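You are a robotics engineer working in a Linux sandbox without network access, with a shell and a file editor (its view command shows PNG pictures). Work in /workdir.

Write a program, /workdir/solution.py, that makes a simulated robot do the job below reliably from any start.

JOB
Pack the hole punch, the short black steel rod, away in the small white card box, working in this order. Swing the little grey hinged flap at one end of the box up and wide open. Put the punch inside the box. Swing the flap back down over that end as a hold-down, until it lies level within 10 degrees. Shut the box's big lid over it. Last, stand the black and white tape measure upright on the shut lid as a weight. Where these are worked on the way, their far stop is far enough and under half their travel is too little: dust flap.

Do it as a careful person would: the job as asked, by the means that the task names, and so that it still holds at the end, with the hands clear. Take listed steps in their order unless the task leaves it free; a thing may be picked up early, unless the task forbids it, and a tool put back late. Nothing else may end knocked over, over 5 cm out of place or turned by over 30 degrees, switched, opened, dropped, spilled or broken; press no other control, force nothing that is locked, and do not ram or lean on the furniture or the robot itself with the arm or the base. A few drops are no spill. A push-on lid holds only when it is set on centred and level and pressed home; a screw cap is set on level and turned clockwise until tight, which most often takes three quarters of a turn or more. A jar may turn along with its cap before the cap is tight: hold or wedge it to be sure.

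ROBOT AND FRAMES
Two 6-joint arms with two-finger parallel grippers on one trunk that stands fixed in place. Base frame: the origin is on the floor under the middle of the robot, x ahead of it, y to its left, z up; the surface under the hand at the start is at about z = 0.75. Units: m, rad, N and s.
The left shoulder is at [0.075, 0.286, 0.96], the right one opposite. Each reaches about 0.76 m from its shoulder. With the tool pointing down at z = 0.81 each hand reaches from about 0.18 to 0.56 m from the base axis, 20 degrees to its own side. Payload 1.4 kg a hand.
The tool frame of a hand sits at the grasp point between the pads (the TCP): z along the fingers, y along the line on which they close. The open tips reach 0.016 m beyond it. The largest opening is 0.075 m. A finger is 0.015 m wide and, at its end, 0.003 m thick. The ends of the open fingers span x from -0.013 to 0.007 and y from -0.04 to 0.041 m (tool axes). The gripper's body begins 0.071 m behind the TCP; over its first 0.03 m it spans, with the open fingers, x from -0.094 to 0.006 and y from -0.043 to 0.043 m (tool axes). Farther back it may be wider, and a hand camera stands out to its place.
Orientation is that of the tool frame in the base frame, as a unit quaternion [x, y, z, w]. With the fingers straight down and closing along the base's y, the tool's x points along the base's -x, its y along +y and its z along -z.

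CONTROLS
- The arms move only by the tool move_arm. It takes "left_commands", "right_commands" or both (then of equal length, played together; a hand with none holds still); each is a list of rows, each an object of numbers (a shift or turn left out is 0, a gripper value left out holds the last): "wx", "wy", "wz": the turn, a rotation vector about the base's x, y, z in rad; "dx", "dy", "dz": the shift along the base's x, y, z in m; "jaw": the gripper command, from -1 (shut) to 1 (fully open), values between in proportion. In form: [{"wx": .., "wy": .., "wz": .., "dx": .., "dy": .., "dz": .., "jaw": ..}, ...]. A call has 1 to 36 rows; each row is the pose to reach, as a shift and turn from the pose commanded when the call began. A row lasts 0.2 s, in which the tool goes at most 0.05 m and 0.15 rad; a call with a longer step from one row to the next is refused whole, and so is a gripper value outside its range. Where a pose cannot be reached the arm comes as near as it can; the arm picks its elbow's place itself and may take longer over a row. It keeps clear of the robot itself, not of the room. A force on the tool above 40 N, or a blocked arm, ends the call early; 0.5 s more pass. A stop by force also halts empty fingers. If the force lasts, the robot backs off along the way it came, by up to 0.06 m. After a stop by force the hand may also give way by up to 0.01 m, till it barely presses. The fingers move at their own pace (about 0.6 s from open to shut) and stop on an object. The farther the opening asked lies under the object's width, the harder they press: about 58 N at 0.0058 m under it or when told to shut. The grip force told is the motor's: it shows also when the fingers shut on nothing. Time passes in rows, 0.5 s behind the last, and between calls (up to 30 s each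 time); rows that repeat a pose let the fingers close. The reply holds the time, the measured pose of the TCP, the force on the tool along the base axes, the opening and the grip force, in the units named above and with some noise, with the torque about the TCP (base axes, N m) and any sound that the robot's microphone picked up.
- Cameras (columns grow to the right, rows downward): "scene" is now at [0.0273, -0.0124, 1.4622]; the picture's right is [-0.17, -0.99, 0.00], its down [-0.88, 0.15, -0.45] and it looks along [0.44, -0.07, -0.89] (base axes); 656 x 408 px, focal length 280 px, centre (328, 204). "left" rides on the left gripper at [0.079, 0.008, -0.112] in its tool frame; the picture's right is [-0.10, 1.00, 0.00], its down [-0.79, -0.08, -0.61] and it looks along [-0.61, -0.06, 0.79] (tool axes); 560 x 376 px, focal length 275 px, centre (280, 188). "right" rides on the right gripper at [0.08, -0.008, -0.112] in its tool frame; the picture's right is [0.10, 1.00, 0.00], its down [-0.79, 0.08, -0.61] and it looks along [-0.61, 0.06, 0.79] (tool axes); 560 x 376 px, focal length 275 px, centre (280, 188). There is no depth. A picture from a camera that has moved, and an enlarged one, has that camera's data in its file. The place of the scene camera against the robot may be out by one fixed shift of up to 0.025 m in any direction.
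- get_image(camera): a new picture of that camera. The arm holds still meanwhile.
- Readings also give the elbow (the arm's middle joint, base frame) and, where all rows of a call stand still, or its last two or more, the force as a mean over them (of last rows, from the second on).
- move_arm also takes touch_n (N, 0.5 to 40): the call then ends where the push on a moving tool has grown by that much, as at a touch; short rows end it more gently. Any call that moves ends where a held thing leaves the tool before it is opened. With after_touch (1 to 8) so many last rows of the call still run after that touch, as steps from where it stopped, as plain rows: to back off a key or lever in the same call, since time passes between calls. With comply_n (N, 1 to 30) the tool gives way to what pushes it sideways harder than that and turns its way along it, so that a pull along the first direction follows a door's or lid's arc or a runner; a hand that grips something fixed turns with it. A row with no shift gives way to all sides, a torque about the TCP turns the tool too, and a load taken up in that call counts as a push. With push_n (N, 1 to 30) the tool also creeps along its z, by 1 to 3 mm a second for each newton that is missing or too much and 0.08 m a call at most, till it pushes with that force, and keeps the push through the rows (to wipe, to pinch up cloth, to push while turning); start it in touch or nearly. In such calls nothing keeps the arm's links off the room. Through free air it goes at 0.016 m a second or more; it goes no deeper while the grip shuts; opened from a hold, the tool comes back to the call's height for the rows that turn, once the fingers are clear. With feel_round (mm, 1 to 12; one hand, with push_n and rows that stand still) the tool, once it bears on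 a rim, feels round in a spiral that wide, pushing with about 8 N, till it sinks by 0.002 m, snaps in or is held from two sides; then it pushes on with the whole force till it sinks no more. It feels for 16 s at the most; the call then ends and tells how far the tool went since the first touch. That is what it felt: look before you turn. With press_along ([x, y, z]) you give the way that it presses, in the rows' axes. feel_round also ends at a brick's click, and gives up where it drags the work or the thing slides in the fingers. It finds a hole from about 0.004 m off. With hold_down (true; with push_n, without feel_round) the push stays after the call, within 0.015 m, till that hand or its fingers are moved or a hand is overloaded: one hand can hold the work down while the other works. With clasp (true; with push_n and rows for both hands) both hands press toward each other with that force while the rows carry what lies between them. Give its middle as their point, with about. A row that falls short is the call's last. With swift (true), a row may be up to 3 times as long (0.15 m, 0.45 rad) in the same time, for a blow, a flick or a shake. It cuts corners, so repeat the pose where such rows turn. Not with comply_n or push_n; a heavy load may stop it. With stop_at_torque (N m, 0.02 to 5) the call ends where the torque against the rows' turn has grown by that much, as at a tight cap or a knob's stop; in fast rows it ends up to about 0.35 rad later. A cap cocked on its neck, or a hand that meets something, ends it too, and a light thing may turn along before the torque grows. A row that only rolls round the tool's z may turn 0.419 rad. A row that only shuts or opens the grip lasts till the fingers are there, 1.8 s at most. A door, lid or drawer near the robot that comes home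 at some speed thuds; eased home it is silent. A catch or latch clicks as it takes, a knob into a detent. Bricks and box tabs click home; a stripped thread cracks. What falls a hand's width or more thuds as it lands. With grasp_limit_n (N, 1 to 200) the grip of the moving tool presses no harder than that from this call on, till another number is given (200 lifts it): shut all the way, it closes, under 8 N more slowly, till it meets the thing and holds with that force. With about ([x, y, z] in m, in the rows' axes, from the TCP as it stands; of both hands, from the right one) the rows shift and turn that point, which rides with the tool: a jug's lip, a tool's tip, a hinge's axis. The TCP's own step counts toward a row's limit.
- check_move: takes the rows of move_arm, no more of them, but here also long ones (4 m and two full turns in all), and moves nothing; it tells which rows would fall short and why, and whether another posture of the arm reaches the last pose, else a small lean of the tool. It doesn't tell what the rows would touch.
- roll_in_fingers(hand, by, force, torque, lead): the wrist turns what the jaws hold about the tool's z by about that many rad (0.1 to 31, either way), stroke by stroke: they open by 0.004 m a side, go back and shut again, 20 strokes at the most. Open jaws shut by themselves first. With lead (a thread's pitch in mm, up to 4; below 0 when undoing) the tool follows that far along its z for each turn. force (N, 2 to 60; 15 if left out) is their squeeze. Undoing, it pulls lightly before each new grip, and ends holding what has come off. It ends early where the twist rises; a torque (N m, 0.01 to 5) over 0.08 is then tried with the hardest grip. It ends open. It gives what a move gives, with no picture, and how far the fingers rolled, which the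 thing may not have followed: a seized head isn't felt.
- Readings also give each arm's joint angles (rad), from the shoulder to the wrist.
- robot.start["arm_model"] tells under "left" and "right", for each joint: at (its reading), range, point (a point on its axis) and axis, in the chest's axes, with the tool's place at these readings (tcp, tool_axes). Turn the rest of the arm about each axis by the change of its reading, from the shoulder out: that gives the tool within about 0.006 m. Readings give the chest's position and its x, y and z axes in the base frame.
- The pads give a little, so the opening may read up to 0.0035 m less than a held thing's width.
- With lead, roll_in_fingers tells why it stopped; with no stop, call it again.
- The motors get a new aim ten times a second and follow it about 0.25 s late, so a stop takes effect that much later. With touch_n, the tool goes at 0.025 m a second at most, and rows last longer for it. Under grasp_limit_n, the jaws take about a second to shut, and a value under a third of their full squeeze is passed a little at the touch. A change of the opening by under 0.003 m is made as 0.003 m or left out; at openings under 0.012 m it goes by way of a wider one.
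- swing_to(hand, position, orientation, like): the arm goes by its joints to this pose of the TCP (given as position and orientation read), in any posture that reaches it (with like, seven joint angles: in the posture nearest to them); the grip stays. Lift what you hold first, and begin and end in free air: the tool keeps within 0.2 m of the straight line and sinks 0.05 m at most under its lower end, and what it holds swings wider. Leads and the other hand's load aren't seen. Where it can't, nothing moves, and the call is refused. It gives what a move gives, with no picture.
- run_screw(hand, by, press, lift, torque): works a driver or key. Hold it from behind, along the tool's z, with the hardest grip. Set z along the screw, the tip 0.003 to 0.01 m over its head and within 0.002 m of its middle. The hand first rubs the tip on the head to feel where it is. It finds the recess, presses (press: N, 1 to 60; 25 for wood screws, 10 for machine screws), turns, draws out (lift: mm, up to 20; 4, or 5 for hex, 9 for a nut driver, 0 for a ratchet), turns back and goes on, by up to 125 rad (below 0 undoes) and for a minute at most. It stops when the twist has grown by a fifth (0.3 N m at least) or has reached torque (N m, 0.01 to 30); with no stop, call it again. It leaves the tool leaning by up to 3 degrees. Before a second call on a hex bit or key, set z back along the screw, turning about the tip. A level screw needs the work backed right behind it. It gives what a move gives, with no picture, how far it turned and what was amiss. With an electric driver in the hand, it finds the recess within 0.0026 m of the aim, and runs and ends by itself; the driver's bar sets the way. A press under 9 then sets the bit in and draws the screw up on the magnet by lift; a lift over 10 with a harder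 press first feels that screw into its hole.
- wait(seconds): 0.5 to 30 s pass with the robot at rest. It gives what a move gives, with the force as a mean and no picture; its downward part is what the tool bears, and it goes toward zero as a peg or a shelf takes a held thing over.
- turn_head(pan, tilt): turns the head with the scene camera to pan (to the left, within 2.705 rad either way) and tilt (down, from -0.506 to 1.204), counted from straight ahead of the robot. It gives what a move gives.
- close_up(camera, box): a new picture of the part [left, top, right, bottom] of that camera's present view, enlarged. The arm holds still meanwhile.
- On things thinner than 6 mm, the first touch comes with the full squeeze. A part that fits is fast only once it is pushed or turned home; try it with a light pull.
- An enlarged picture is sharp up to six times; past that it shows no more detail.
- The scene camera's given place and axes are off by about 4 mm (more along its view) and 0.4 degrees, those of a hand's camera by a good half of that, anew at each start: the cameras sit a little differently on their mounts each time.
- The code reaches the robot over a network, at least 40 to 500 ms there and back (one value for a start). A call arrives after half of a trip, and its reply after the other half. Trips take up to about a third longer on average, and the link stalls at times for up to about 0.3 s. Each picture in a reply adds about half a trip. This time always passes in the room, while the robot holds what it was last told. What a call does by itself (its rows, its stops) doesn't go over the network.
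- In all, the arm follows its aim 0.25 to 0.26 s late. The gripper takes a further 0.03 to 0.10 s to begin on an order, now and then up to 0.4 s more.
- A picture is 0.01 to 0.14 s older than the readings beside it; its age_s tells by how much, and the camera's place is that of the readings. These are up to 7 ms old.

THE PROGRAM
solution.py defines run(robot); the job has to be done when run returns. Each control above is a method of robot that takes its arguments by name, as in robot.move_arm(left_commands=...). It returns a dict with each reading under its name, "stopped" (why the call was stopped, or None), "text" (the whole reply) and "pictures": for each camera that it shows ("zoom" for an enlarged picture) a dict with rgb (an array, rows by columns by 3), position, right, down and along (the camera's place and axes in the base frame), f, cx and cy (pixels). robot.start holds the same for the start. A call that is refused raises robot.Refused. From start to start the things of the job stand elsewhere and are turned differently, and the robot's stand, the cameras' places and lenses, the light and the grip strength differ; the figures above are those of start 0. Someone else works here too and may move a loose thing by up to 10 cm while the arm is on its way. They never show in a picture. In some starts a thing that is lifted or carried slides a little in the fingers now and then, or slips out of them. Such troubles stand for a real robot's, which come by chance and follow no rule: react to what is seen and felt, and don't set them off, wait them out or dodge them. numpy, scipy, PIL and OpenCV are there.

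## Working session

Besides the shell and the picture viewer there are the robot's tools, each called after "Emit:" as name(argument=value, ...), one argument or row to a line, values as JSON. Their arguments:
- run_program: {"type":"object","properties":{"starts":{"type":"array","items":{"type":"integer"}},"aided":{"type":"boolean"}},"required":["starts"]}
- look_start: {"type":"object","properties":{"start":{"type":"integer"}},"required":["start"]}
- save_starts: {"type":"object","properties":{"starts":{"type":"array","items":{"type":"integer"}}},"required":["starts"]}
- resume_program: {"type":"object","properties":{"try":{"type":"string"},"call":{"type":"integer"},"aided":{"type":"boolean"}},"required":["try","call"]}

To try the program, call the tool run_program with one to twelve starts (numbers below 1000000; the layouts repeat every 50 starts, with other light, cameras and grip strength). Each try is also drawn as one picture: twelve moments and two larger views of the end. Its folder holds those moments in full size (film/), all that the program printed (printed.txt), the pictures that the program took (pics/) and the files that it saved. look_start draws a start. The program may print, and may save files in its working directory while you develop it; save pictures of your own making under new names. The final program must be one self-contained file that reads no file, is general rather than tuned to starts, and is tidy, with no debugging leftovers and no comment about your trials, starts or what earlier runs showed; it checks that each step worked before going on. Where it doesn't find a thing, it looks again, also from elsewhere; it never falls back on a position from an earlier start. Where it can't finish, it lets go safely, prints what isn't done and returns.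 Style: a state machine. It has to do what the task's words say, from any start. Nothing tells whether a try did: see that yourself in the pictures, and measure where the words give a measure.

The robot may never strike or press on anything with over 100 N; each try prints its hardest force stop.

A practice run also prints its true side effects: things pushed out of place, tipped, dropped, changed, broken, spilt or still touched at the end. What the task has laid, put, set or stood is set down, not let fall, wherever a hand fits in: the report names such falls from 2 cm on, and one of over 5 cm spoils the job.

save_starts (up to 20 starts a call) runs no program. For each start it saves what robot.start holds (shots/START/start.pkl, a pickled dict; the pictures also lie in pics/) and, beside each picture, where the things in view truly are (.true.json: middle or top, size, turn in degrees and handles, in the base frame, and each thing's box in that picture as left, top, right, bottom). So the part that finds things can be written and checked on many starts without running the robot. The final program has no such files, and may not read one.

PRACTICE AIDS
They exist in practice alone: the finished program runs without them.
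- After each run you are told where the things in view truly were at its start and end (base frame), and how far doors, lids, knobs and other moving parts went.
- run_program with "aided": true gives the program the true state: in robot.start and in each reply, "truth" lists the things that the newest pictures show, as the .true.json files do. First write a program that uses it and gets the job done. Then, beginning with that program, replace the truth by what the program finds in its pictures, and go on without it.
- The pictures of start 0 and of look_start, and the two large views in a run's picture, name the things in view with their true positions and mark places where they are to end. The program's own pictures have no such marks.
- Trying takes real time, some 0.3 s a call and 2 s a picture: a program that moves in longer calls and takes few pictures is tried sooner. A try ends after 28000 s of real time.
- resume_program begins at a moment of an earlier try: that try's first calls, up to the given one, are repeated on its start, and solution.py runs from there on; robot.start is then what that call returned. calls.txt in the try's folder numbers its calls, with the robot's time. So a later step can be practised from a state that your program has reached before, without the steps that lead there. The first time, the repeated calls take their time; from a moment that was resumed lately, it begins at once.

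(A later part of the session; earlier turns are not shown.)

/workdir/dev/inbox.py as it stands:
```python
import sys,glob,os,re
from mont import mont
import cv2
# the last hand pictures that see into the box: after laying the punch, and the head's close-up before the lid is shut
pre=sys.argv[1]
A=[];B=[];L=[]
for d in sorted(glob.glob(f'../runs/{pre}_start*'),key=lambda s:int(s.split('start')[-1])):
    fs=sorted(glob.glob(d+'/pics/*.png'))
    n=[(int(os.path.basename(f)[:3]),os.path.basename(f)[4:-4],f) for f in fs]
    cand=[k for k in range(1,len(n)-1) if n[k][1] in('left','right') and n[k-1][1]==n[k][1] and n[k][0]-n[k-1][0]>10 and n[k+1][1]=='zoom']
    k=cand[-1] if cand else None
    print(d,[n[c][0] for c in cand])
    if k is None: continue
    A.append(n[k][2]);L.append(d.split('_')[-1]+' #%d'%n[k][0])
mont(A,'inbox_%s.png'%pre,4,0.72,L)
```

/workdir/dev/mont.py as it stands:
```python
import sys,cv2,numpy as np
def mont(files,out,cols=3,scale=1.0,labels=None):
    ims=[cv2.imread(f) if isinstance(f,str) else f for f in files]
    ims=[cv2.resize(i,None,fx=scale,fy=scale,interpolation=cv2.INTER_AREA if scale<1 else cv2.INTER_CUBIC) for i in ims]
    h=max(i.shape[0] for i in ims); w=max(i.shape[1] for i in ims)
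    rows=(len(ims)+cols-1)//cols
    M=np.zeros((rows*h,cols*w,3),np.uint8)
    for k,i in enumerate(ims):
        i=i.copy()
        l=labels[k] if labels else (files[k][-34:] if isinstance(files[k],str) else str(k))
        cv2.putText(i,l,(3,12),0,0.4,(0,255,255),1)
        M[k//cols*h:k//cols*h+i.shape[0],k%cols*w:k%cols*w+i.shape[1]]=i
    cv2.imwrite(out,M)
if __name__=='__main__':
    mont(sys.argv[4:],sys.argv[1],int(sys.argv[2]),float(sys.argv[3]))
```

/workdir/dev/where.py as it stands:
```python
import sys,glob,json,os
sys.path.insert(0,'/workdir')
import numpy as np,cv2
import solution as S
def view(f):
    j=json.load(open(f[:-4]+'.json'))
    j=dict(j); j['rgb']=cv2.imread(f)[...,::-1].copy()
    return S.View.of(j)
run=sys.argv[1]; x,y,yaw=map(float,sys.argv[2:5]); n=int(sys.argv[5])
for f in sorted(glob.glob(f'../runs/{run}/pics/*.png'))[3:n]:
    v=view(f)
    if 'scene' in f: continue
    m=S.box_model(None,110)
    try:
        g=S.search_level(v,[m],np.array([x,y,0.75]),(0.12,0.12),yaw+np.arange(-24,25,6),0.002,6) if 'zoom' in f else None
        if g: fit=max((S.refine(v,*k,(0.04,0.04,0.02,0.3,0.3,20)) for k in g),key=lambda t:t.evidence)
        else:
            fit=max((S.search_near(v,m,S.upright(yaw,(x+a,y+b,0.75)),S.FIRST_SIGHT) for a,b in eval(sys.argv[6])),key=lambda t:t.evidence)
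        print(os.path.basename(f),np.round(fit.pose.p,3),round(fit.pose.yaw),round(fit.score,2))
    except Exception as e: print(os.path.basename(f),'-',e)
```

Emit:
run_program(
  starts=[731204,58817,402339,919946,167523,284741,645008,813592,370130,96445,551278,228863],
  aided=false,
)

```text
start 731204: the program ran to its end; ended at 282 s after 150 calls; force stops 0; side effects: none; picture: runs/027_start731204/film.png
truly, at the start (base frame, m): dust flap middle [0.502, 0.015, 0.812], turned to -0.0 degrees (shut -5.0, open 130.0); hole punch middle [0.432, -0.228, 0.756], turned 0.0 degrees; small white box top [0.496, 0.069, 0.753], turned -86.0 degrees; box lid middle [0.56, 0.073, 0.86], turned to 110.0 degrees (shut 0.0, open 150.0); tape measure middle [0.437, 0.23, 0.783], turned -88.0 degrees; small box middle [0.496, 0.069, 0.781], turned -86.0 degrees; marking pen middle [0.363, 0.4, 0.755], turned -90.0 degrees; new wrist strap middle [0.6, -0.066, 0.752]
truly, at the end (base frame, m): box lid middle [0.494, 0.063, 0.813], turned to -0.0 degrees (shut 0.0, open 150.0); tape measure middle [0.506, 0.063, 0.849], turned 0.0 degrees; small box middle [0.501, 0.063, 0.781], turned -84.0 degrees; marking pen middle [0.363, 0.4, 0.755], turned -90.0 degrees
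truly, parts that move: dust flap turns from -5 (shut) to 130 (open) degrees: -0 at the start, -5 to 126.3 on the way, -5 at the end; box lid turns from 0 (shut) to 150 (open) degrees: 110 at the start, -0 to 110.1 on the way, -0 at the end; pouch mouth turns from 0 (shut) to 26 (open) degrees: -0 at the start, -0 to -0 on the way, -0 at the end; strap end turns from -70 (shut) to 70 (open) degrees: 0 at the start, 0 to 0 on the way, 0 at the end; strap end turns from -70 (shut) to 70 (open) degrees: 0 at the start, 0 to 0 on the way, 0 at the end; strap end turns from -70 (shut) to 70 (open) degrees: -0 at the start, -0 to -0 on the way, -0 at the end

start 58817: the program ran to its end; ended at 334 s after 143 calls; force stops 0; side effects: none; picture: runs/027_start58817/film.png
truly, at the start (base frame, m): dust flap middle [0.435, 0.004, 0.812], turned to -0.0 degrees (shut -5.0, open 130.0); hole punch middle [0.332, -0.227, 0.756], turned 0.0 degrees; small white box top [0.395, 0.041, 0.753], turned -45.0 degrees; box lid middle [0.44, 0.087, 0.86], turned to 110.0 degrees (shut 0.0, open 150.0); tape measure middle [0.367, 0.273, 0.783], turned -27.0 degrees; small box middle [0.395, 0.041, 0.781], turned -45.0 degrees; new wrist strap middle [0.5, -0.066, 0.752]; marking pen middle [0.263, 0.4, 0.755], turned -90.0 degrees; polish sponge middle [0.505, -0.34, 0.766]; ring tab middle [0.644, 0.21, 0.753], turned 10.0 degrees; polish tin middle [0.6, -0.36, 0.759], turned -90.0 degrees
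truly, at the end (base frame, m): box lid middle [0.39, 0.037, 0.813], turned to -0.0 degrees (shut 0.0, open 150.0); tape measure middle [0.393, 0.042, 0.849], turned 0.0 degrees; small box middle [0.395, 0.042, 0.781], turned -44.0 degrees; marking pen middle [0.263, 0.4, 0.755], turned -90.0 degrees; polish sponge middle [0.505, -0.34, 0.766]; strapless pouch middle [0.538, 0.508, 0.776], turned -87.0 degrees; pouch mouth middle [0.545, 0.508, 0.793], turned to -0.0 degrees (shut 0.0, open 26.0)
truly, parts that move: dust flap turns from -5 (shut) to 130 (open) degrees: -0 at the start, -5 to 129.1 on the way, -5 at the end; box lid turns from 0 (shut) to 150 (open) degrees: 110 at the start, -0 to 110.1 on the way, -0 at the end; pouch mouth turns from 0 (shut) to 26 (open) degrees: -0 at the start, -0 to -0 on the way, -0 at the end; strap end turns from -70 (shut) to 70 (open) degrees: -0 at the start, -0 to -0 on the way, 0 at the end; strap end turns from -70 (shut) to 70 (open) degrees: 0 at the start, 0 to 0 on the way, 0 at the end; strap end turns from -70 (shut) to 70 (open) degrees: -0 at the start, -0 to -0 on the way, -0 at the end

start 402339: the program ran to its end; ended at 294 s after 147 calls; force stops 0; side effects: none; picture: runs/027_start402339/film.png
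truly, at the start (base frame, m): dust flap middle [0.416, -0.047, 0.812], turned to -0.0 degrees (shut -5.0, open 130.0); hole punch middle [0.382, -0.227, 0.756], turned 0.0 degrees; small white box top [0.383, -0.004, 0.753], turned -55.0 degrees; box lid middle [0.435, 0.033, 0.86], turned to 110.0 degrees (shut 0.0, open 150.0); tape measure middle [0.447, 0.181, 0.783], turned 140.0 degrees; small box middle [0.383, -0.004, 0.781], turned -55.0 degrees; new wrist strap middle [0.55, -0.066, 0.752]; polish sponge middle [0.555, -0.34, 0.766]; marking pen middle [0.313, 0.4, 0.755], turned -90.0 degrees
truly, at the end (base frame, m): box lid middle [0.383, -0.012, 0.813], turned to -0.0 degrees (shut 0.0, open 150.0); tape measure middle [0.39, -0.008, 0.849], turned 179.0 degrees; small box middle [0.389, -0.008, 0.781], turned -53.0 degrees; marking pen middle [0.313, 0.4, 0.755], turned -90.0 degrees; polish sponge middle [0.555, -0.34, 0.766]
truly, parts that move: dust flap turns from -5 (shut) to 130 (open) degrees: -0 at the start, -5 to 130 on the way, -5 at the end; box lid turns from 0 (shut) to 150 (open) degrees: 110 at the start, -0 to 110.1 on the way, -0 at the end; strap end turns from -70 (shut) to 70 (open) degrees: -0 at the start, -0 to -0 on the way, 0 at the end; strap end turns from -70 (shut) to 70 (open) degrees: 0 at the start, 0 to 0 on the way, 0 at the end; strap end turns from -70 (shut) to 70 (open) degrees: -0 at the start, -0 to -0 on the way, -0 at the end; pouch mouth turns from 0 (shut) to 26 (open) degrees: -0 at the start, -0 to -0 on the way, -0 at the end

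start 919946: the program ran to its end; ended at 306 s after 171 calls; force stops 0; side effects: none; picture: runs/027_start919946/film.png
truly, at the start (base frame, m): dust flap middle [0.385, 0.058, 0.812], turned to -0.0 degrees (shut -5.0, open 130.0); hole punch middle [0.382, -0.177, 0.756], turned 0.0 degrees; small white box top [0.38, 0.112, 0.753], turned -87.0 degrees; box lid middle [0.444, 0.115, 0.86], turned to 110.0 degrees (shut 0.0, open 150.0); tape measure middle [0.407, 0.218, 0.783], turned 2.0 degrees; small box middle [0.38, 0.112, 0.781], turned -87.0 degrees; marking pen middle [0.313, 0.45, 0.755], turned -90.0 degrees; new wrist strap middle [0.55, -0.016, 0.752]; polish sponge middle [0.555, -0.29, 0.766]
truly, at the end (base frame, m): dust flap middle [0.392, 0.037, 0.811], turned to -5.0 degrees (shut -5.0, open 130.0); box lid middle [0.38, 0.091, 0.813], turned to -0.0 degrees (shut 0.0, open 150.0); tape measure middle [0.392, 0.09, 0.849], turned 0.0 degrees; small box middle [0.387, 0.091, 0.781], turned -87.0 degrees; marking pen middle [0.313, 0.45, 0.755], turned -90.0 degrees; polish sponge middle [0.555, -0.29, 0.766]
truly, parts that move: dust flap turns from -5 (shut) to 130 (open) degrees: -0 at the start, -5 to 130 on the way, -5 at the end; box lid turns from 0 (shut) to 150 (open) degrees: 110 at the start, -0 to 110.1 on the way, -0 at the end; strap end turns from -70 (shut) to 70 (open) degrees: 0 at the start, 0 to 0 on the way, 0 at the end; pouch mouth turns from 0 (shut) to 26 (open) degrees: -0 at the start, -0 to -0 on the way, -0 at the end

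start 167523: the program ran to its end; ended at 307 s after 155 calls; force stops 0; side effects: none; picture: runs/027_start167523/film.png
truly, at the start (base frame, m): dust flap middle [0.427, -0.046, 0.812], turned to -0.0 degrees (shut -5.0, open 130.0); hole punch middle [0.432, -0.228, 0.756], turned 0.0 degrees; small white box top [0.41, 0.005, 0.753], turned -74.0 degrees; box lid middle [0.472, 0.023, 0.86], turned to 110.0 degrees (shut 0.0, open 150.0); tape measure middle [0.5, 0.165, 0.783], turned -29.0 degrees; small box middle [0.41, 0.005, 0.781], turned -74.0 degrees; new wrist strap middle [0.6, -0.066, 0.752]; marking pen middle [0.363, 0.4, 0.755], turned -90.0 degrees; polish sponge middle [0.605, -0.34, 0.766]
truly, at the end (base frame, m): box lid middle [0.459, -0.032, 0.813], turned to -0.0 degrees (shut 0.0, open 150.0); tape measure middle [0.468, -0.034, 0.849], turned 0.0 degrees; small box middle [0.466, -0.029, 0.781], turned -69.0 degrees; marking pen middle [0.363, 0.4, 0.755], turned -90.0 degrees
truly, parts that move: dust flap turns from -5 (shut) to 130 (open) degrees: -0 at the start, -5 to 128.9 on the way, -5 at the end; box lid turns from 0 (shut) to 150 (open) degrees: 110 at the start, -0 to 110.1 on the way, -0 at the end; strap end turns from -70 (shut) to 70 (open) degrees: -0 at the start, -0 to -0 on the way, 0 at the end; strap end turns from -70 (shut) to 70 (open) degrees: 0 at the start, 0 to 0 on the way, 0 at the end; strap end turns from -70 (shut) to 70 (open) degrees: -0 at the start, -0 to -0 on the way, -0 at the end; pouch mouth turns from 0 (shut) to 26 (open) degrees: -0 at the start, -0 to -0 on the way, -0 at the end
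RAISE_FLAP: the left hand does not see the thing where it was

start 284741: the program ran to its end; ended at 269 s after 147 calls; force stops 0; side effects: none; picture: runs/027_start284741/film.png
truly, at the start (base frame, m): dust flap middle [0.37, -0.039, 0.812], turned to -0.0 degrees (shut -5.0, open 130.0); hole punch middle [0.332, -0.227, 0.756], turned 0.0 degrees; small white box top [0.394, 0.01, 0.753], turned -118.0 degrees; box lid middle [0.45, -0.021, 0.86], turned to 110.0 degrees (shut 0.0, open 150.0); tape measure middle [0.448, 0.148, 0.783], turned -164.0 degrees; small box middle [0.394, 0.01, 0.781], turned -118.0 degrees; wrist strap tab middle [0.5, 0.057, 0.753], turned -90.0 degrees; new wrist strap middle [0.5, -0.066, 0.752]; marking pen middle [0.263, 0.4, 0.755], turned -90.0 degrees; polish sponge middle [0.505, -0.34, 0.766]; ring tab middle [0.644, 0.21, 0.753], turned 10.0 degrees; leather blank middle [0.663, 0.176, 0.751], turned -90.0 degrees; polish tin middle [0.6, -0.36, 0.759], turned -90.0 degrees
truly, at the end (base frame, m): dust flap middle [0.369, -0.033, 0.811], turned to -5.0 degrees (shut -5.0, open 130.0); box lid middle [0.384, 0.02, 0.813], turned to -0.0 degrees (shut 0.0, open 150.0); tape measure middle [0.393, 0.018, 0.849], turned -179.0 degrees; small box middle [0.391, 0.017, 0.781], turned -116.0 degrees; marking pen middle [0.263, 0.4, 0.755], turned -90.0 degrees; polish sponge middle [0.505, -0.34, 0.766]; strapless pouch middle [0.538, 0.508, 0.776], turned -87.0 degrees; pouch mouth middle [0.545, 0.508, 0.793], turned to -0.0 degrees (shut 0.0, open 26.0)
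truly, parts that move: dust flap turns from -5 (shut) to 130 (open) degrees: -0 at the start, -5 to 127.6 on the way, -5 at the end; box lid turns from 0 (shut) to 150 (open) degrees: 110 at the start, -0 to 110.1 on the way, -0 at the end; pouch mouth turns from 0 (shut) to 26 (open) degrees: -0 at the start, -0 to -0 on the way, -0 at the end; strap end turns from -70 (shut) to 70 (open) degrees: 0 at the start, 0 to 0 on the way, 0 at the end

start 645008: the program ran to its end; ended at 303 s after 178 calls; force stops 0; side effects: none; picture: runs/027_start645008/film.png
truly, at the start (base frame, m): dust flap middle [0.423, 0.04, 0.812], turned to -0.0 degrees (shut -5.0, open 130.0); hole punch middle [0.382, -0.177, 0.756], turned 0.0 degrees; small white box top [0.448, 0.088, 0.753], turned -120.0 degrees; box lid middle [0.504, 0.056, 0.86], turned to 110.0 degrees (shut 0.0, open 150.0); tape measure middle [0.509, 0.312, 0.783], turned 111.0 degrees; small box middle [0.448, 0.088, 0.781], turned -120.0 degrees; new wrist strap middle [0.55, -0.016, 0.752]; marking pen middle [0.313, 0.45, 0.755], turned -90.0 degrees; polish sponge middle [0.555, -0.29, 0.766]
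truly, at the end (base frame, m): dust flap middle [0.422, 0.036, 0.811], turned to -5.0 degrees (shut -5.0, open 130.0); box lid middle [0.44, 0.087, 0.813], turned to -0.0 degrees (shut 0.0, open 150.0); tape measure middle [0.45, 0.084, 0.849], turned 0.0 degrees; small box middle [0.446, 0.084, 0.781], turned -119.0 degrees; marking pen middle [0.313, 0.45, 0.755], turned -90.0 degrees; polish sponge middle [0.555, -0.29, 0.766]
truly, parts that move: dust flap turns from -5 (shut) to 130 (open) degrees: -0 at the start, -5 to 128 on the way, -5 at the end; box lid turns from 0 (shut) to 150 (open) degrees: 110 at the start, -0 to 110.2 on the way, -0 at the end; pouch mouth turns from 0 (shut) to 26 (open) degrees: -0 at the start, -0 to -0 on the way, -0 at the end; strap end turns from -70 (shut) to 70 (open) degrees: -0 at the start, -0 to -0 on the way, -0 at the end
LAY_PUNCH: the left arm stopped: stopped in row 7 (left hand): the held thing left the tool; the commanded pose is now the measured one

start 813592: the program ran to its end; ended at 512 s after 233 calls; force stops 0; side effects: none; picture: runs/027_start813592/film.png
truly, at the start (base frame, m): dust flap middle [0.389, -0.007, 0.812], turned to -0.0 degrees (shut -5.0, open 130.0); hole punch middle [0.382, -0.227, 0.756], turned 0.0 degrees; small white box top [0.405, 0.045, 0.753], turned -109.0 degrees; box lid middle [0.466, 0.024, 0.86], turned to 110.0 degrees (shut 0.0, open 150.0); tape measure middle [0.436, 0.345, 0.783], turned -77.0 degrees; small box middle [0.405, 0.045, 0.781], turned -109.0 degrees; marking pen middle [0.313, 0.4, 0.755], turned -90.0 degrees; new wrist strap middle [0.55, -0.066, 0.752]; wrist strap tab middle [0.55, 0.057, 0.753], turned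 -90.0 degrees
truly, at the end (base frame, m): dust flap middle [0.397, 0.014, 0.811], turned to -5.0 degrees (shut -5.0, open 130.0); box lid middle [0.406, 0.068, 0.813], turned to -0.0 degrees (shut 0.0, open 150.0); tape measure middle [0.415, 0.071, 0.849], turned 1.0 degrees; small box middle [0.413, 0.066, 0.781], turned -109.0 degrees; marking pen middle [0.313, 0.4, 0.755], turned -90.0 degrees; polish sponge middle [0.555, -0.34, 0.766]
truly, parts that move: dust flap turns from -5 (shut) to 130 (open) degrees: -0 at the start, -5 to 122.9 on the way, -5 at the end; box lid turns from 0 (shut) to 150 (open) degrees: 110 at the start, -0 to 110.2 on the way, -0 at the end; pouch mouth turns from 0 (shut) to 26 (open) degrees: -0 at the start, -0 to -0 on the way, -0 at the end; strap end turns from -70 (shut) to 70 (open) degrees: 0 at the start, 0 to 0 on the way, 0 at the end
LAY_PUNCH: the right arm stopped: stopped in row 9 (right hand): the held thing left the tool; the commanded pose is now the measured one
TAKE_PUNCH: the fingers did not close on the punch

start 370130: the program ran to its end; ended at 306 s after 149 calls; force stops 0; side effects: none; picture: runs/027_start370130/film.png
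truly, at the start (base frame, m): dust flap middle [0.42, -0.108, 0.812], turned to -0.0 degrees (shut -5.0, open 130.0); hole punch middle [0.382, -0.277, 0.756], turned 0.0 degrees; small white box top [0.381, -0.071, 0.753], turned -46.0 degrees; box lid middle [0.427, -0.026, 0.86], turned to 110.0 degrees (shut 0.0, open 150.0); tape measure middle [0.45, 0.274, 0.783], turned -135.0 degrees; small box middle [0.381, -0.071, 0.781], turned -46.0 degrees; new wrist strap middle [0.55, -0.116, 0.752]; polish sponge middle [0.555, -0.39, 0.766]; marking pen middle [0.313, 0.35, 0.755], turned -90.0 degrees; wrist strap tab middle [0.55, 0.007, 0.753], turned -90.0 degrees
truly, at the end (base frame, m): box lid middle [0.378, -0.078, 0.813], turned to -0.0 degrees (shut 0.0, open 150.0); tape measure middle [0.384, -0.076, 0.849], turned -180.0 degrees; small box middle [0.383, -0.073, 0.781], turned -44.0 degrees; marking pen middle [0.313, 0.35, 0.755], turned -90.0 degrees; polish sponge middle [0.555, -0.39, 0.766]
truly, parts that move: dust flap turns from -5 (shut) to 130 (open) degrees: -0 at the start, -5 to 130 on the way, -5 at the end; box lid turns from 0 (shut) to 150 (open) degrees: 110 at the start, -0 to 110.1 on the way, -0 at the end; pouch mouth turns from 0 (shut) to 26 (open) degrees: -0 at the start, -0 to -0 on the way, -0 at the end; strap end turns from -70 (shut) to 70 (open) degrees: 0 at the start, 0 to 0 on the way, 0 at the end; strap end turns from -70 (shut) to 70 (open) degrees: 0 at the start, 0 to 0 on the way, 0 at the end; strap end turns from -70 (shut) to 70 (open) degrees: -0 at the start, -0 to -0 on the way, -0 at the end

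start 96445: the program ran to its end; ended at 261 s after 139 calls; force stops 0; side effects: none; picture: runs/027_start96445/film.png
truly, at the start (base frame, m): dust flap middle [0.444, -0.071, 0.812], turned to -0.0 degrees (shut -5.0, open 130.0); hole punch middle [0.382, -0.277, 0.756], turned 0.0 degrees; small white box top [0.432, -0.018, 0.753], turned -80.0 degrees; box lid middle [0.495, -0.007, 0.86], turned to 110.0 degrees (shut 0.0, open 150.0); tape measure middle [0.449, 0.152, 0.783], turned 122.0 degrees; small box middle [0.432, -0.018, 0.781], turned -80.0 degrees; new wrist strap middle [0.55, -0.116, 0.752]; marking pen middle [0.313, 0.35, 0.755], turned -90.0 degrees; polish sponge middle [0.555, -0.39, 0.766]
truly, at the end (base frame, m): box lid middle [0.429, -0.024, 0.813], turned to -0.0 degrees (shut 0.0, open 150.0); tape measure middle [0.438, -0.025, 0.849], turned -180.0 degrees; small box middle [0.436, -0.023, 0.781], turned -80.0 degrees; marking pen middle [0.313, 0.35, 0.755], turned -90.0 degrees; polish sponge middle [0.555, -0.39, 0.766]; strapless pouch middle [0.588, 0.458, 0.776], turned -87.0 degrees
truly, parts that move: dust flap turns from -5 (shut) to 130 (open) degrees: -0 at the start, -5 to 125.5 on the way, -5 at the end; box lid turns from 0 (shut) to 150 (open) degrees: 110 at the start, -0 to 110.1 on the way, -0 at the end; strap end turns from -70 (shut) to 70 (open) degrees: 0 at the start, 0 to 0 on the way, -0 at the end; pouch mouth turns from 0 (shut) to 26 (open) degrees: -0 at the start, -0 to -0 on the way, -0 at the end; strap end turns from -70 (shut) to 70 (open) degrees: -0 at the start, -0 to -0 on the way, -0 at the end

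start 551278: the program ran to its end; ended at 262 s after 148 calls; force stops 0; side effects: none; picture: runs/027_start551278/film.png
truly, at the start (base frame, m): dust flap middle [0.427, -0.093, 0.812], turned to -0.0 degrees (shut -5.0, open 130.0); hole punch middle [0.382, -0.277, 0.756], turned 0.0 degrees; small white box top [0.441, -0.041, 0.753], turned -108.0 degrees; box lid middle [0.502, -0.06, 0.86], turned to 110.0 degrees (shut 0.0, open 150.0); tape measure middle [0.367, 0.175, 0.783], turned 26.0 degrees; small box middle [0.441, -0.041, 0.781], turned -108.0 degrees; wrist strap tab middle [0.55, 0.007, 0.753], turned -90.0 degrees; new wrist strap middle [0.55, -0.116, 0.752]; marking pen middle [0.313, 0.35, 0.755], turned -90.0 degrees; polish sponge middle [0.555, -0.39, 0.766]
truly, at the end (base frame, m): box lid middle [0.437, -0.049, 0.813], turned to -0.0 degrees (shut 0.0, open 150.0); tape measure middle [0.452, -0.051, 0.849], turned 3.0 degrees; small box middle [0.443, -0.05, 0.781], turned -106.0 degrees; marking pen middle [0.313, 0.35, 0.755], turned -90.0 degrees; polish sponge middle [0.555, -0.39, 0.766]
truly, parts that move: dust flap turns from -5 (shut) to 130 (open) degrees: -0 at the start, -5 to 129.8 on the way, -5 at the end; box lid turns from 0 (shut) to 150 (open) degrees: 110 at the start, -0 to 110.1 on the way, -0 at the end; pouch mouth turns from 0 (shut) to 26 (open) degrees: -0 at the start, -0 to -0 on the way, -0 at the end; strap end turns from -70 (shut) to 70 (open) degrees: 0 at the start, 0 to 0 on the way, -0 at the end

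start 228863: the program ran to its end; ended at 311 s after 160 calls; force stops 0; side effects: none; picture: runs/027_start228863/film.png
truly, at the start (base frame, m): dust flap middle [0.485, -0.049, 0.812], turned to -0.0 degrees (shut -5.0, open 130.0); hole punch middle [0.482, -0.228, 0.756], turned 0.0 degrees; small white box top [0.483, 0.005, 0.753], turned -90.0 degrees; box lid middle [0.547, 0.005, 0.86], turned to 110.0 degrees (shut 0.0, open 150.0); tape measure middle [0.49, 0.269, 0.783], turned 22.0 degrees; small box middle [0.483, 0.005, 0.781], turned -90.0 degrees; marking pen middle [0.413, 0.4, 0.755], turned -90.0 degrees; new wrist strap middle [0.65, -0.066, 0.752]; wrist strap tab middle [0.65, 0.057, 0.753], turned -90.0 degrees
truly, at the end (base frame, m): box lid middle [0.481, 0.022, 0.813], turned to -0.0 degrees (shut 0.0, open 150.0); tape measure middle [0.49, 0.018, 0.849], turned -29.0 degrees; small box middle [0.489, 0.022, 0.781], turned -92.0 degrees; marking pen middle [0.413, 0.4, 0.755], turned -90.0 degrees
truly, parts that move: dust flap turns from -5 (shut) to 130 (open) degrees: -0 at the start, -5 to 130 on the way, -5 at the end; box lid turns from 0 (shut) to 150 (open) degrees: 110 at the start, -0 to 110.3 on the way, -0 at the end; strap end turns from -70 (shut) to 70 (open) degrees: 0 at the start, 0 to 0 on the way, 0 at the end; pouch mouth turns from 0 (shut) to 26 (open) degrees: -0 at the start, -0 to -0 on the way, -0 at the end
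```

```bash
cd /workdir/dev && python3 inbox.py 027; for s in 813592 645008 167523; do ls ../runs/027_start$s/pics | grep png | tr '\n' ' '; echo; done; python3 where.py 027_start167523 0.41 0.005 -74 13 "[(0,0),(0.03,-0.02),(0.056,-0.034)]"
```

```text
../runs/027_start58817 [92]
../runs/027_start96445 [88]
../runs/027_start167523 [103]
../runs/027_start228863 [93]
../runs/027_start284741 [94]
../runs/027_start370130 [99]
../runs/027_start402339 [94]
../runs/027_start551278 [89]
../runs/027_start645008 [127]
../runs/027_start731204 [93]
../runs/027_start813592 [182]
../runs/027_start919946 [92]
000_left.png 000_right.png 000_scene.png 005_scene.png 006_zoom.png 008_zoom.png 009_scene.png 010_zoom.png 013_left.png 015_left.png 022_zoom.png 023_zoom.png 026_left.png 028_left.png 043_zoom.png 044_zoom.png 045_scene.png 046_zoom.png 049_right.png 051_right.png 071_zoom.png 072_zoom.png 073_zoom.png 074_zoom.png 075_scene.png 076_zoom.png 080_right.png 081_right.png 086_right.png 087_right.png 092_right.png 093_right.png 098_left.png 100_left.png 107_zoom.png 108_zoom.png 109_zoom.png 111_zoom.png 114_left.png 116_left.png 136_zoom.png 137_zoom.png 138_zoom.png 141_right.png 143_right.png 163_right.png 165_right.png 182_right.png 184_zoom.png 185_zoom.png 188_left.png 190_left.png 201_zoom.png 202_zoom.png 204_left.png 207_left.png 213_zoom.png 214_zoom.png 217_left.png 219_left.png 227_zoom.png 228_zoom.png 230_left.png 232_left.png 238_zoom.png 239_zoom.png 241_left.png 243_left.png 253_left.png 255_left.png 270_zoom.png 271_zoom.png 
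000_left.png 000_right.png 000_scene.png 005_scene.png 006_zoom.png 008_zoom.png 009_scene.png 010_zoom.png 013_left.png 015_left.png 022_zoom.png 023_zoom.png 026_left.png 029_left.png 040_zoom.png 041_zoom.png 042_scene.png 043_zoom.png 047_left.png 049_left.png 076_zoom.png 077_zoom.png 078_zoom.png 079_zoom.png 082_left.png 084_left.png 107_left.png 109_left.png 127_left.png 129_zoom.png 130_zoom.png 133_left.png 135_left.png 147_zoom.png 148_zoom.png 150_left.png 153_left.png 162_zoom.png 163_zoom.png 165_left.png 167_left.png 175_zoom.png 176_zoom.png 179_left.png 181_left.png 191_left.png 193_left.png 208_zoom.png 209_zoom.png 
000_left.png 000_right.png 000_scene.png 005_scene.png 006_zoom.png 008_zoom.png 009_scene.png 010_zoom.png 013_left.png 017_zoom.png 018_zoom.png 019_zoom.png 022_left.png 024_left.png 032_zoom.png 033_zoom.png 036_right.png 038_right.png 054_zoom.png 055_zoom.png 056_scene.png 057_zoom.png 060_right.png 062_right.png 082_right.png 084_right.png 103_right.png 106_zoom.png 107_zoom.png 109_right.png 112_right.png 123_zoom.png 124_zoom.png 126_right.png 129_right.png 136_zoom.png 137_zoom.png 140_left.png 142_left.png 150_zoom.png 151_zoom.png 154_left.png 156_left.png 166_left.png 168_left.png 185_zoom.png 186_zoom.png 
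006_zoom.png [0.419 0.01  0.762] -74 0.97
008_zoom.png [0.422 0.009 0.756] -74 0.96
010_zoom.png [0.489 0.028 0.738] -77 0.87
013_left.png [ 0.466 -0.02   0.76 ] -66 0.89
017_zoom.png [ 0.471 -0.011  0.762] -67 0.92
018_zoom.png [ 0.471 -0.011  0.762] -67 0.91
019_zoom.png [ 0.472 -0.011  0.761] -67 0.96
022_left.png [ 0.466 -0.021  0.76 ] -66 0.82
```

View /workdir/dev/inbox_027.png

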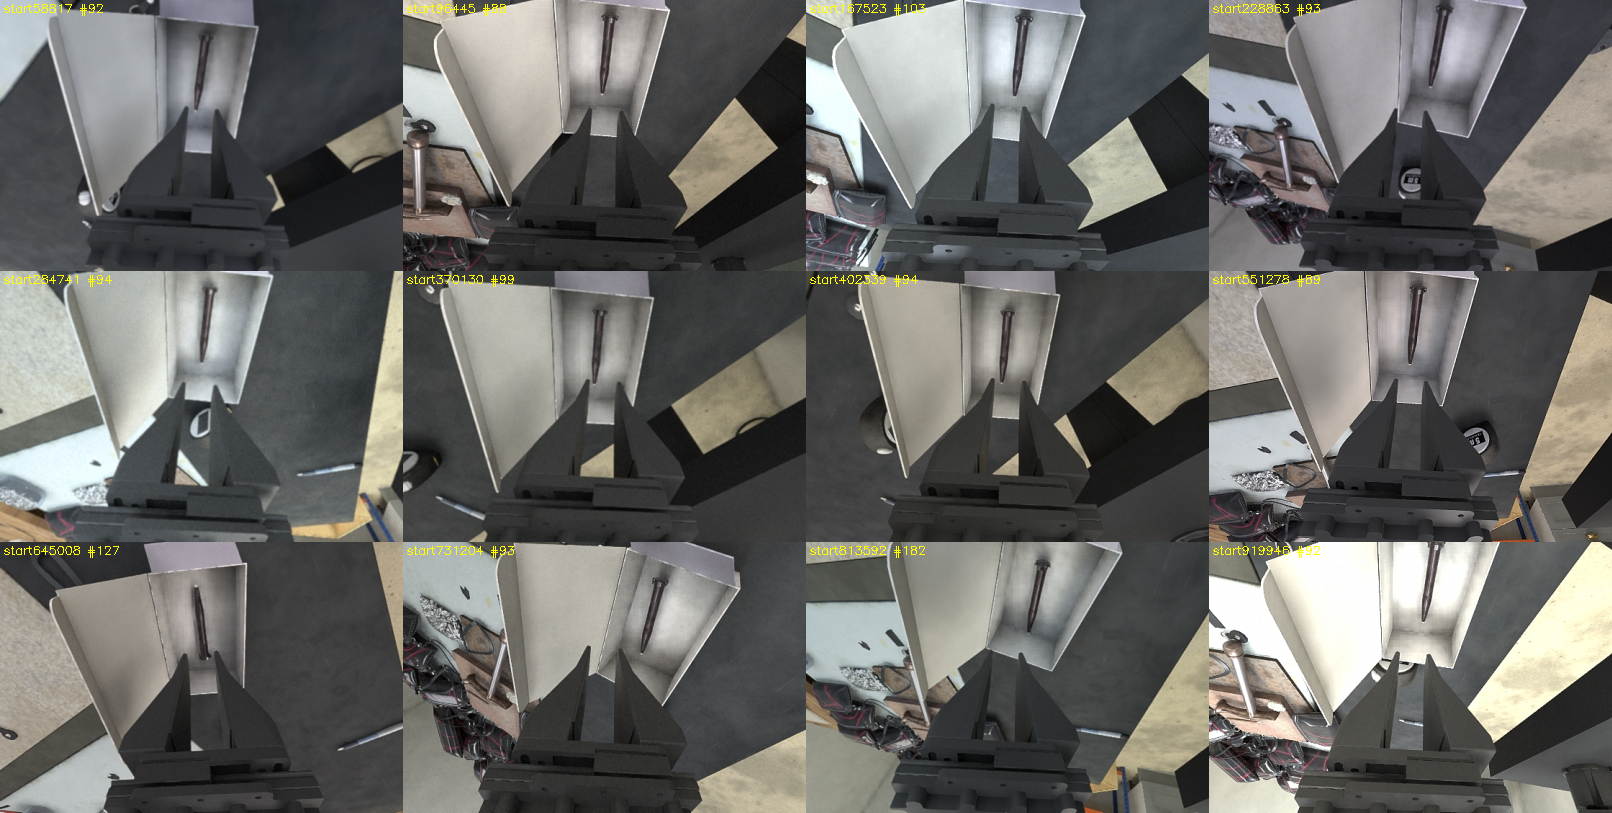

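View /workdir/runs/027_start813592/film.png

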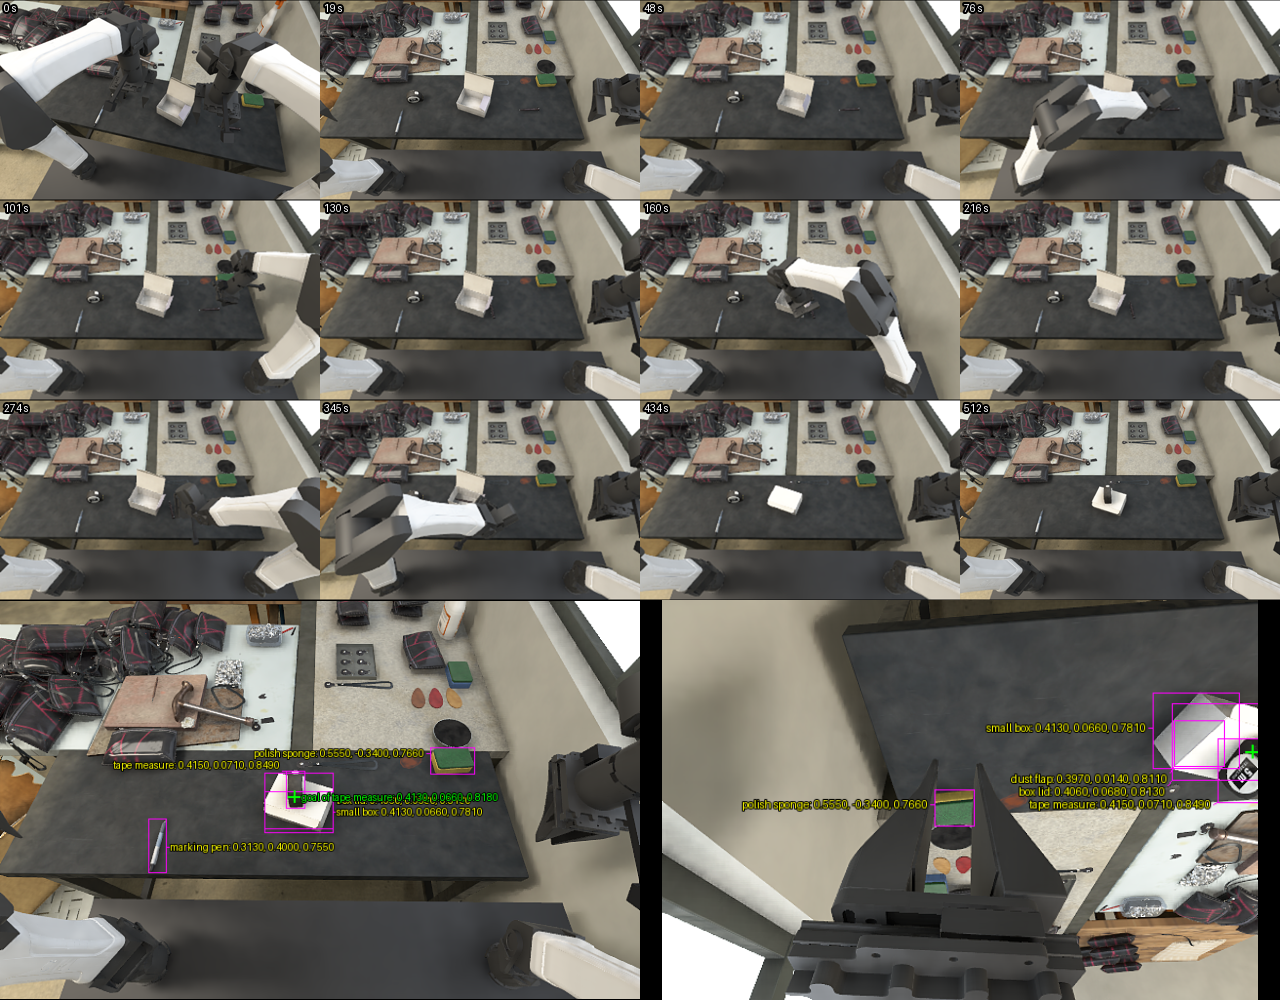

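```bash
cd /workdir/dev && md5sum ../solution.py ../runs/026_start38/solution.py ../runs/027_start813592/solution.py; cat ../runs/02[67]_start*/printed.txt; python3 where.py 027_start813592 0.405 0.045 -109 45 "[]" | grep -v "^[0-9]*_\(left\|right\)"; python3 mont.py m813.png 3 0.7 ../runs/027_start813592/pics/{107_zoom,111_zoom,114_left,116_left,136_zoom,138_zoom}.png ../runs/027_start645008/pics/{076_zoom,079_zoom,082_left}.png
```

```text
11569a03abbb63e829b7f4b288f21968  ../solution.py
11569a03abbb63e829b7f4b288f21968  ../runs/026_start38/solution.py
11569a03abbb63e829b7f4b288f21968  ../runs/027_start813592/solution.py
RETURN_FLAP: the right arm stopped: stopped in row 5 (right hand): the held thing left the tool; the commanded pose is now the measured one
RAISE_FLAP: the left hand does not see the thing where it was
LAY_PUNCH: the left arm stopped: stopped in row 7 (left hand): the held thing left the tool; the commanded pose is now the measured one
LAY_PUNCH: the right arm stopped: stopped in row 9 (right hand): the held thing left the tool; the commanded pose is now the measured one
TAKE_PUNCH: the fingers did not close on the punch
006_zoom.png [0.403 0.029 0.764] -110 0.94
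008_zoom.png [0.403 0.029 0.764] -110 0.97
010_zoom.png [0.527 0.007 0.75 ] -85 0.0
022_zoom.png [0.403 0.029 0.765] -110 0.94
023_zoom.png [0.403 0.029 0.764] -110 0.97
043_zoom.png [0.404 0.032 0.764] -111 0.85
044_zoom.png [0.405 0.032 0.763] -111 0.84
046_zoom.png [0.527 0.007 0.75 ] -85 0.0
071_zoom.png [0.404 0.034 0.764] -111 0.85
072_zoom.png [0.404 0.034 0.764] -111 0.84
073_zoom.png [0.527 0.007 0.75 ] -85 0.0
074_zoom.png [0.367 0.167 0.75 ] -133 0.0
076_zoom.png [0.406 0.034 0.761] -111 0.79
107_zoom.png [0.414 0.069 0.765] -111 0.86
108_zoom.png [0.414 0.069 0.765] -111 0.86
109_zoom.png [0.415 0.069 0.763] -111 0.85
111_zoom.png [0.432 0.058 0.779] -112 0.59
136_zoom.png [0.414 0.069 0.765] -111 0.86
137_zoom.png [0.415 0.069 0.763] -111 0.85
138_zoom.png [0.416 0.069 0.761] -111 0.78
```

View /workdir/dev/m813.png

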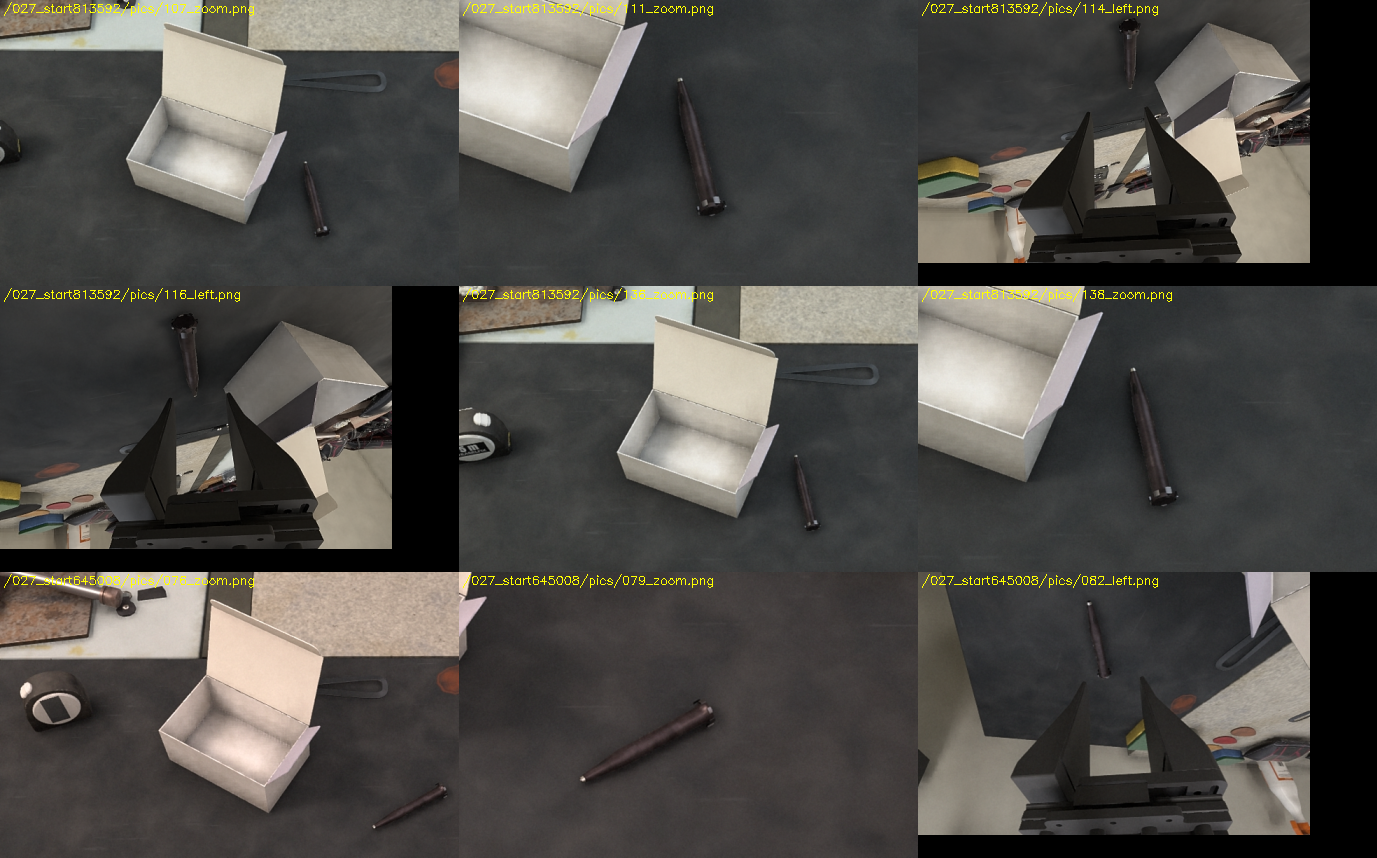

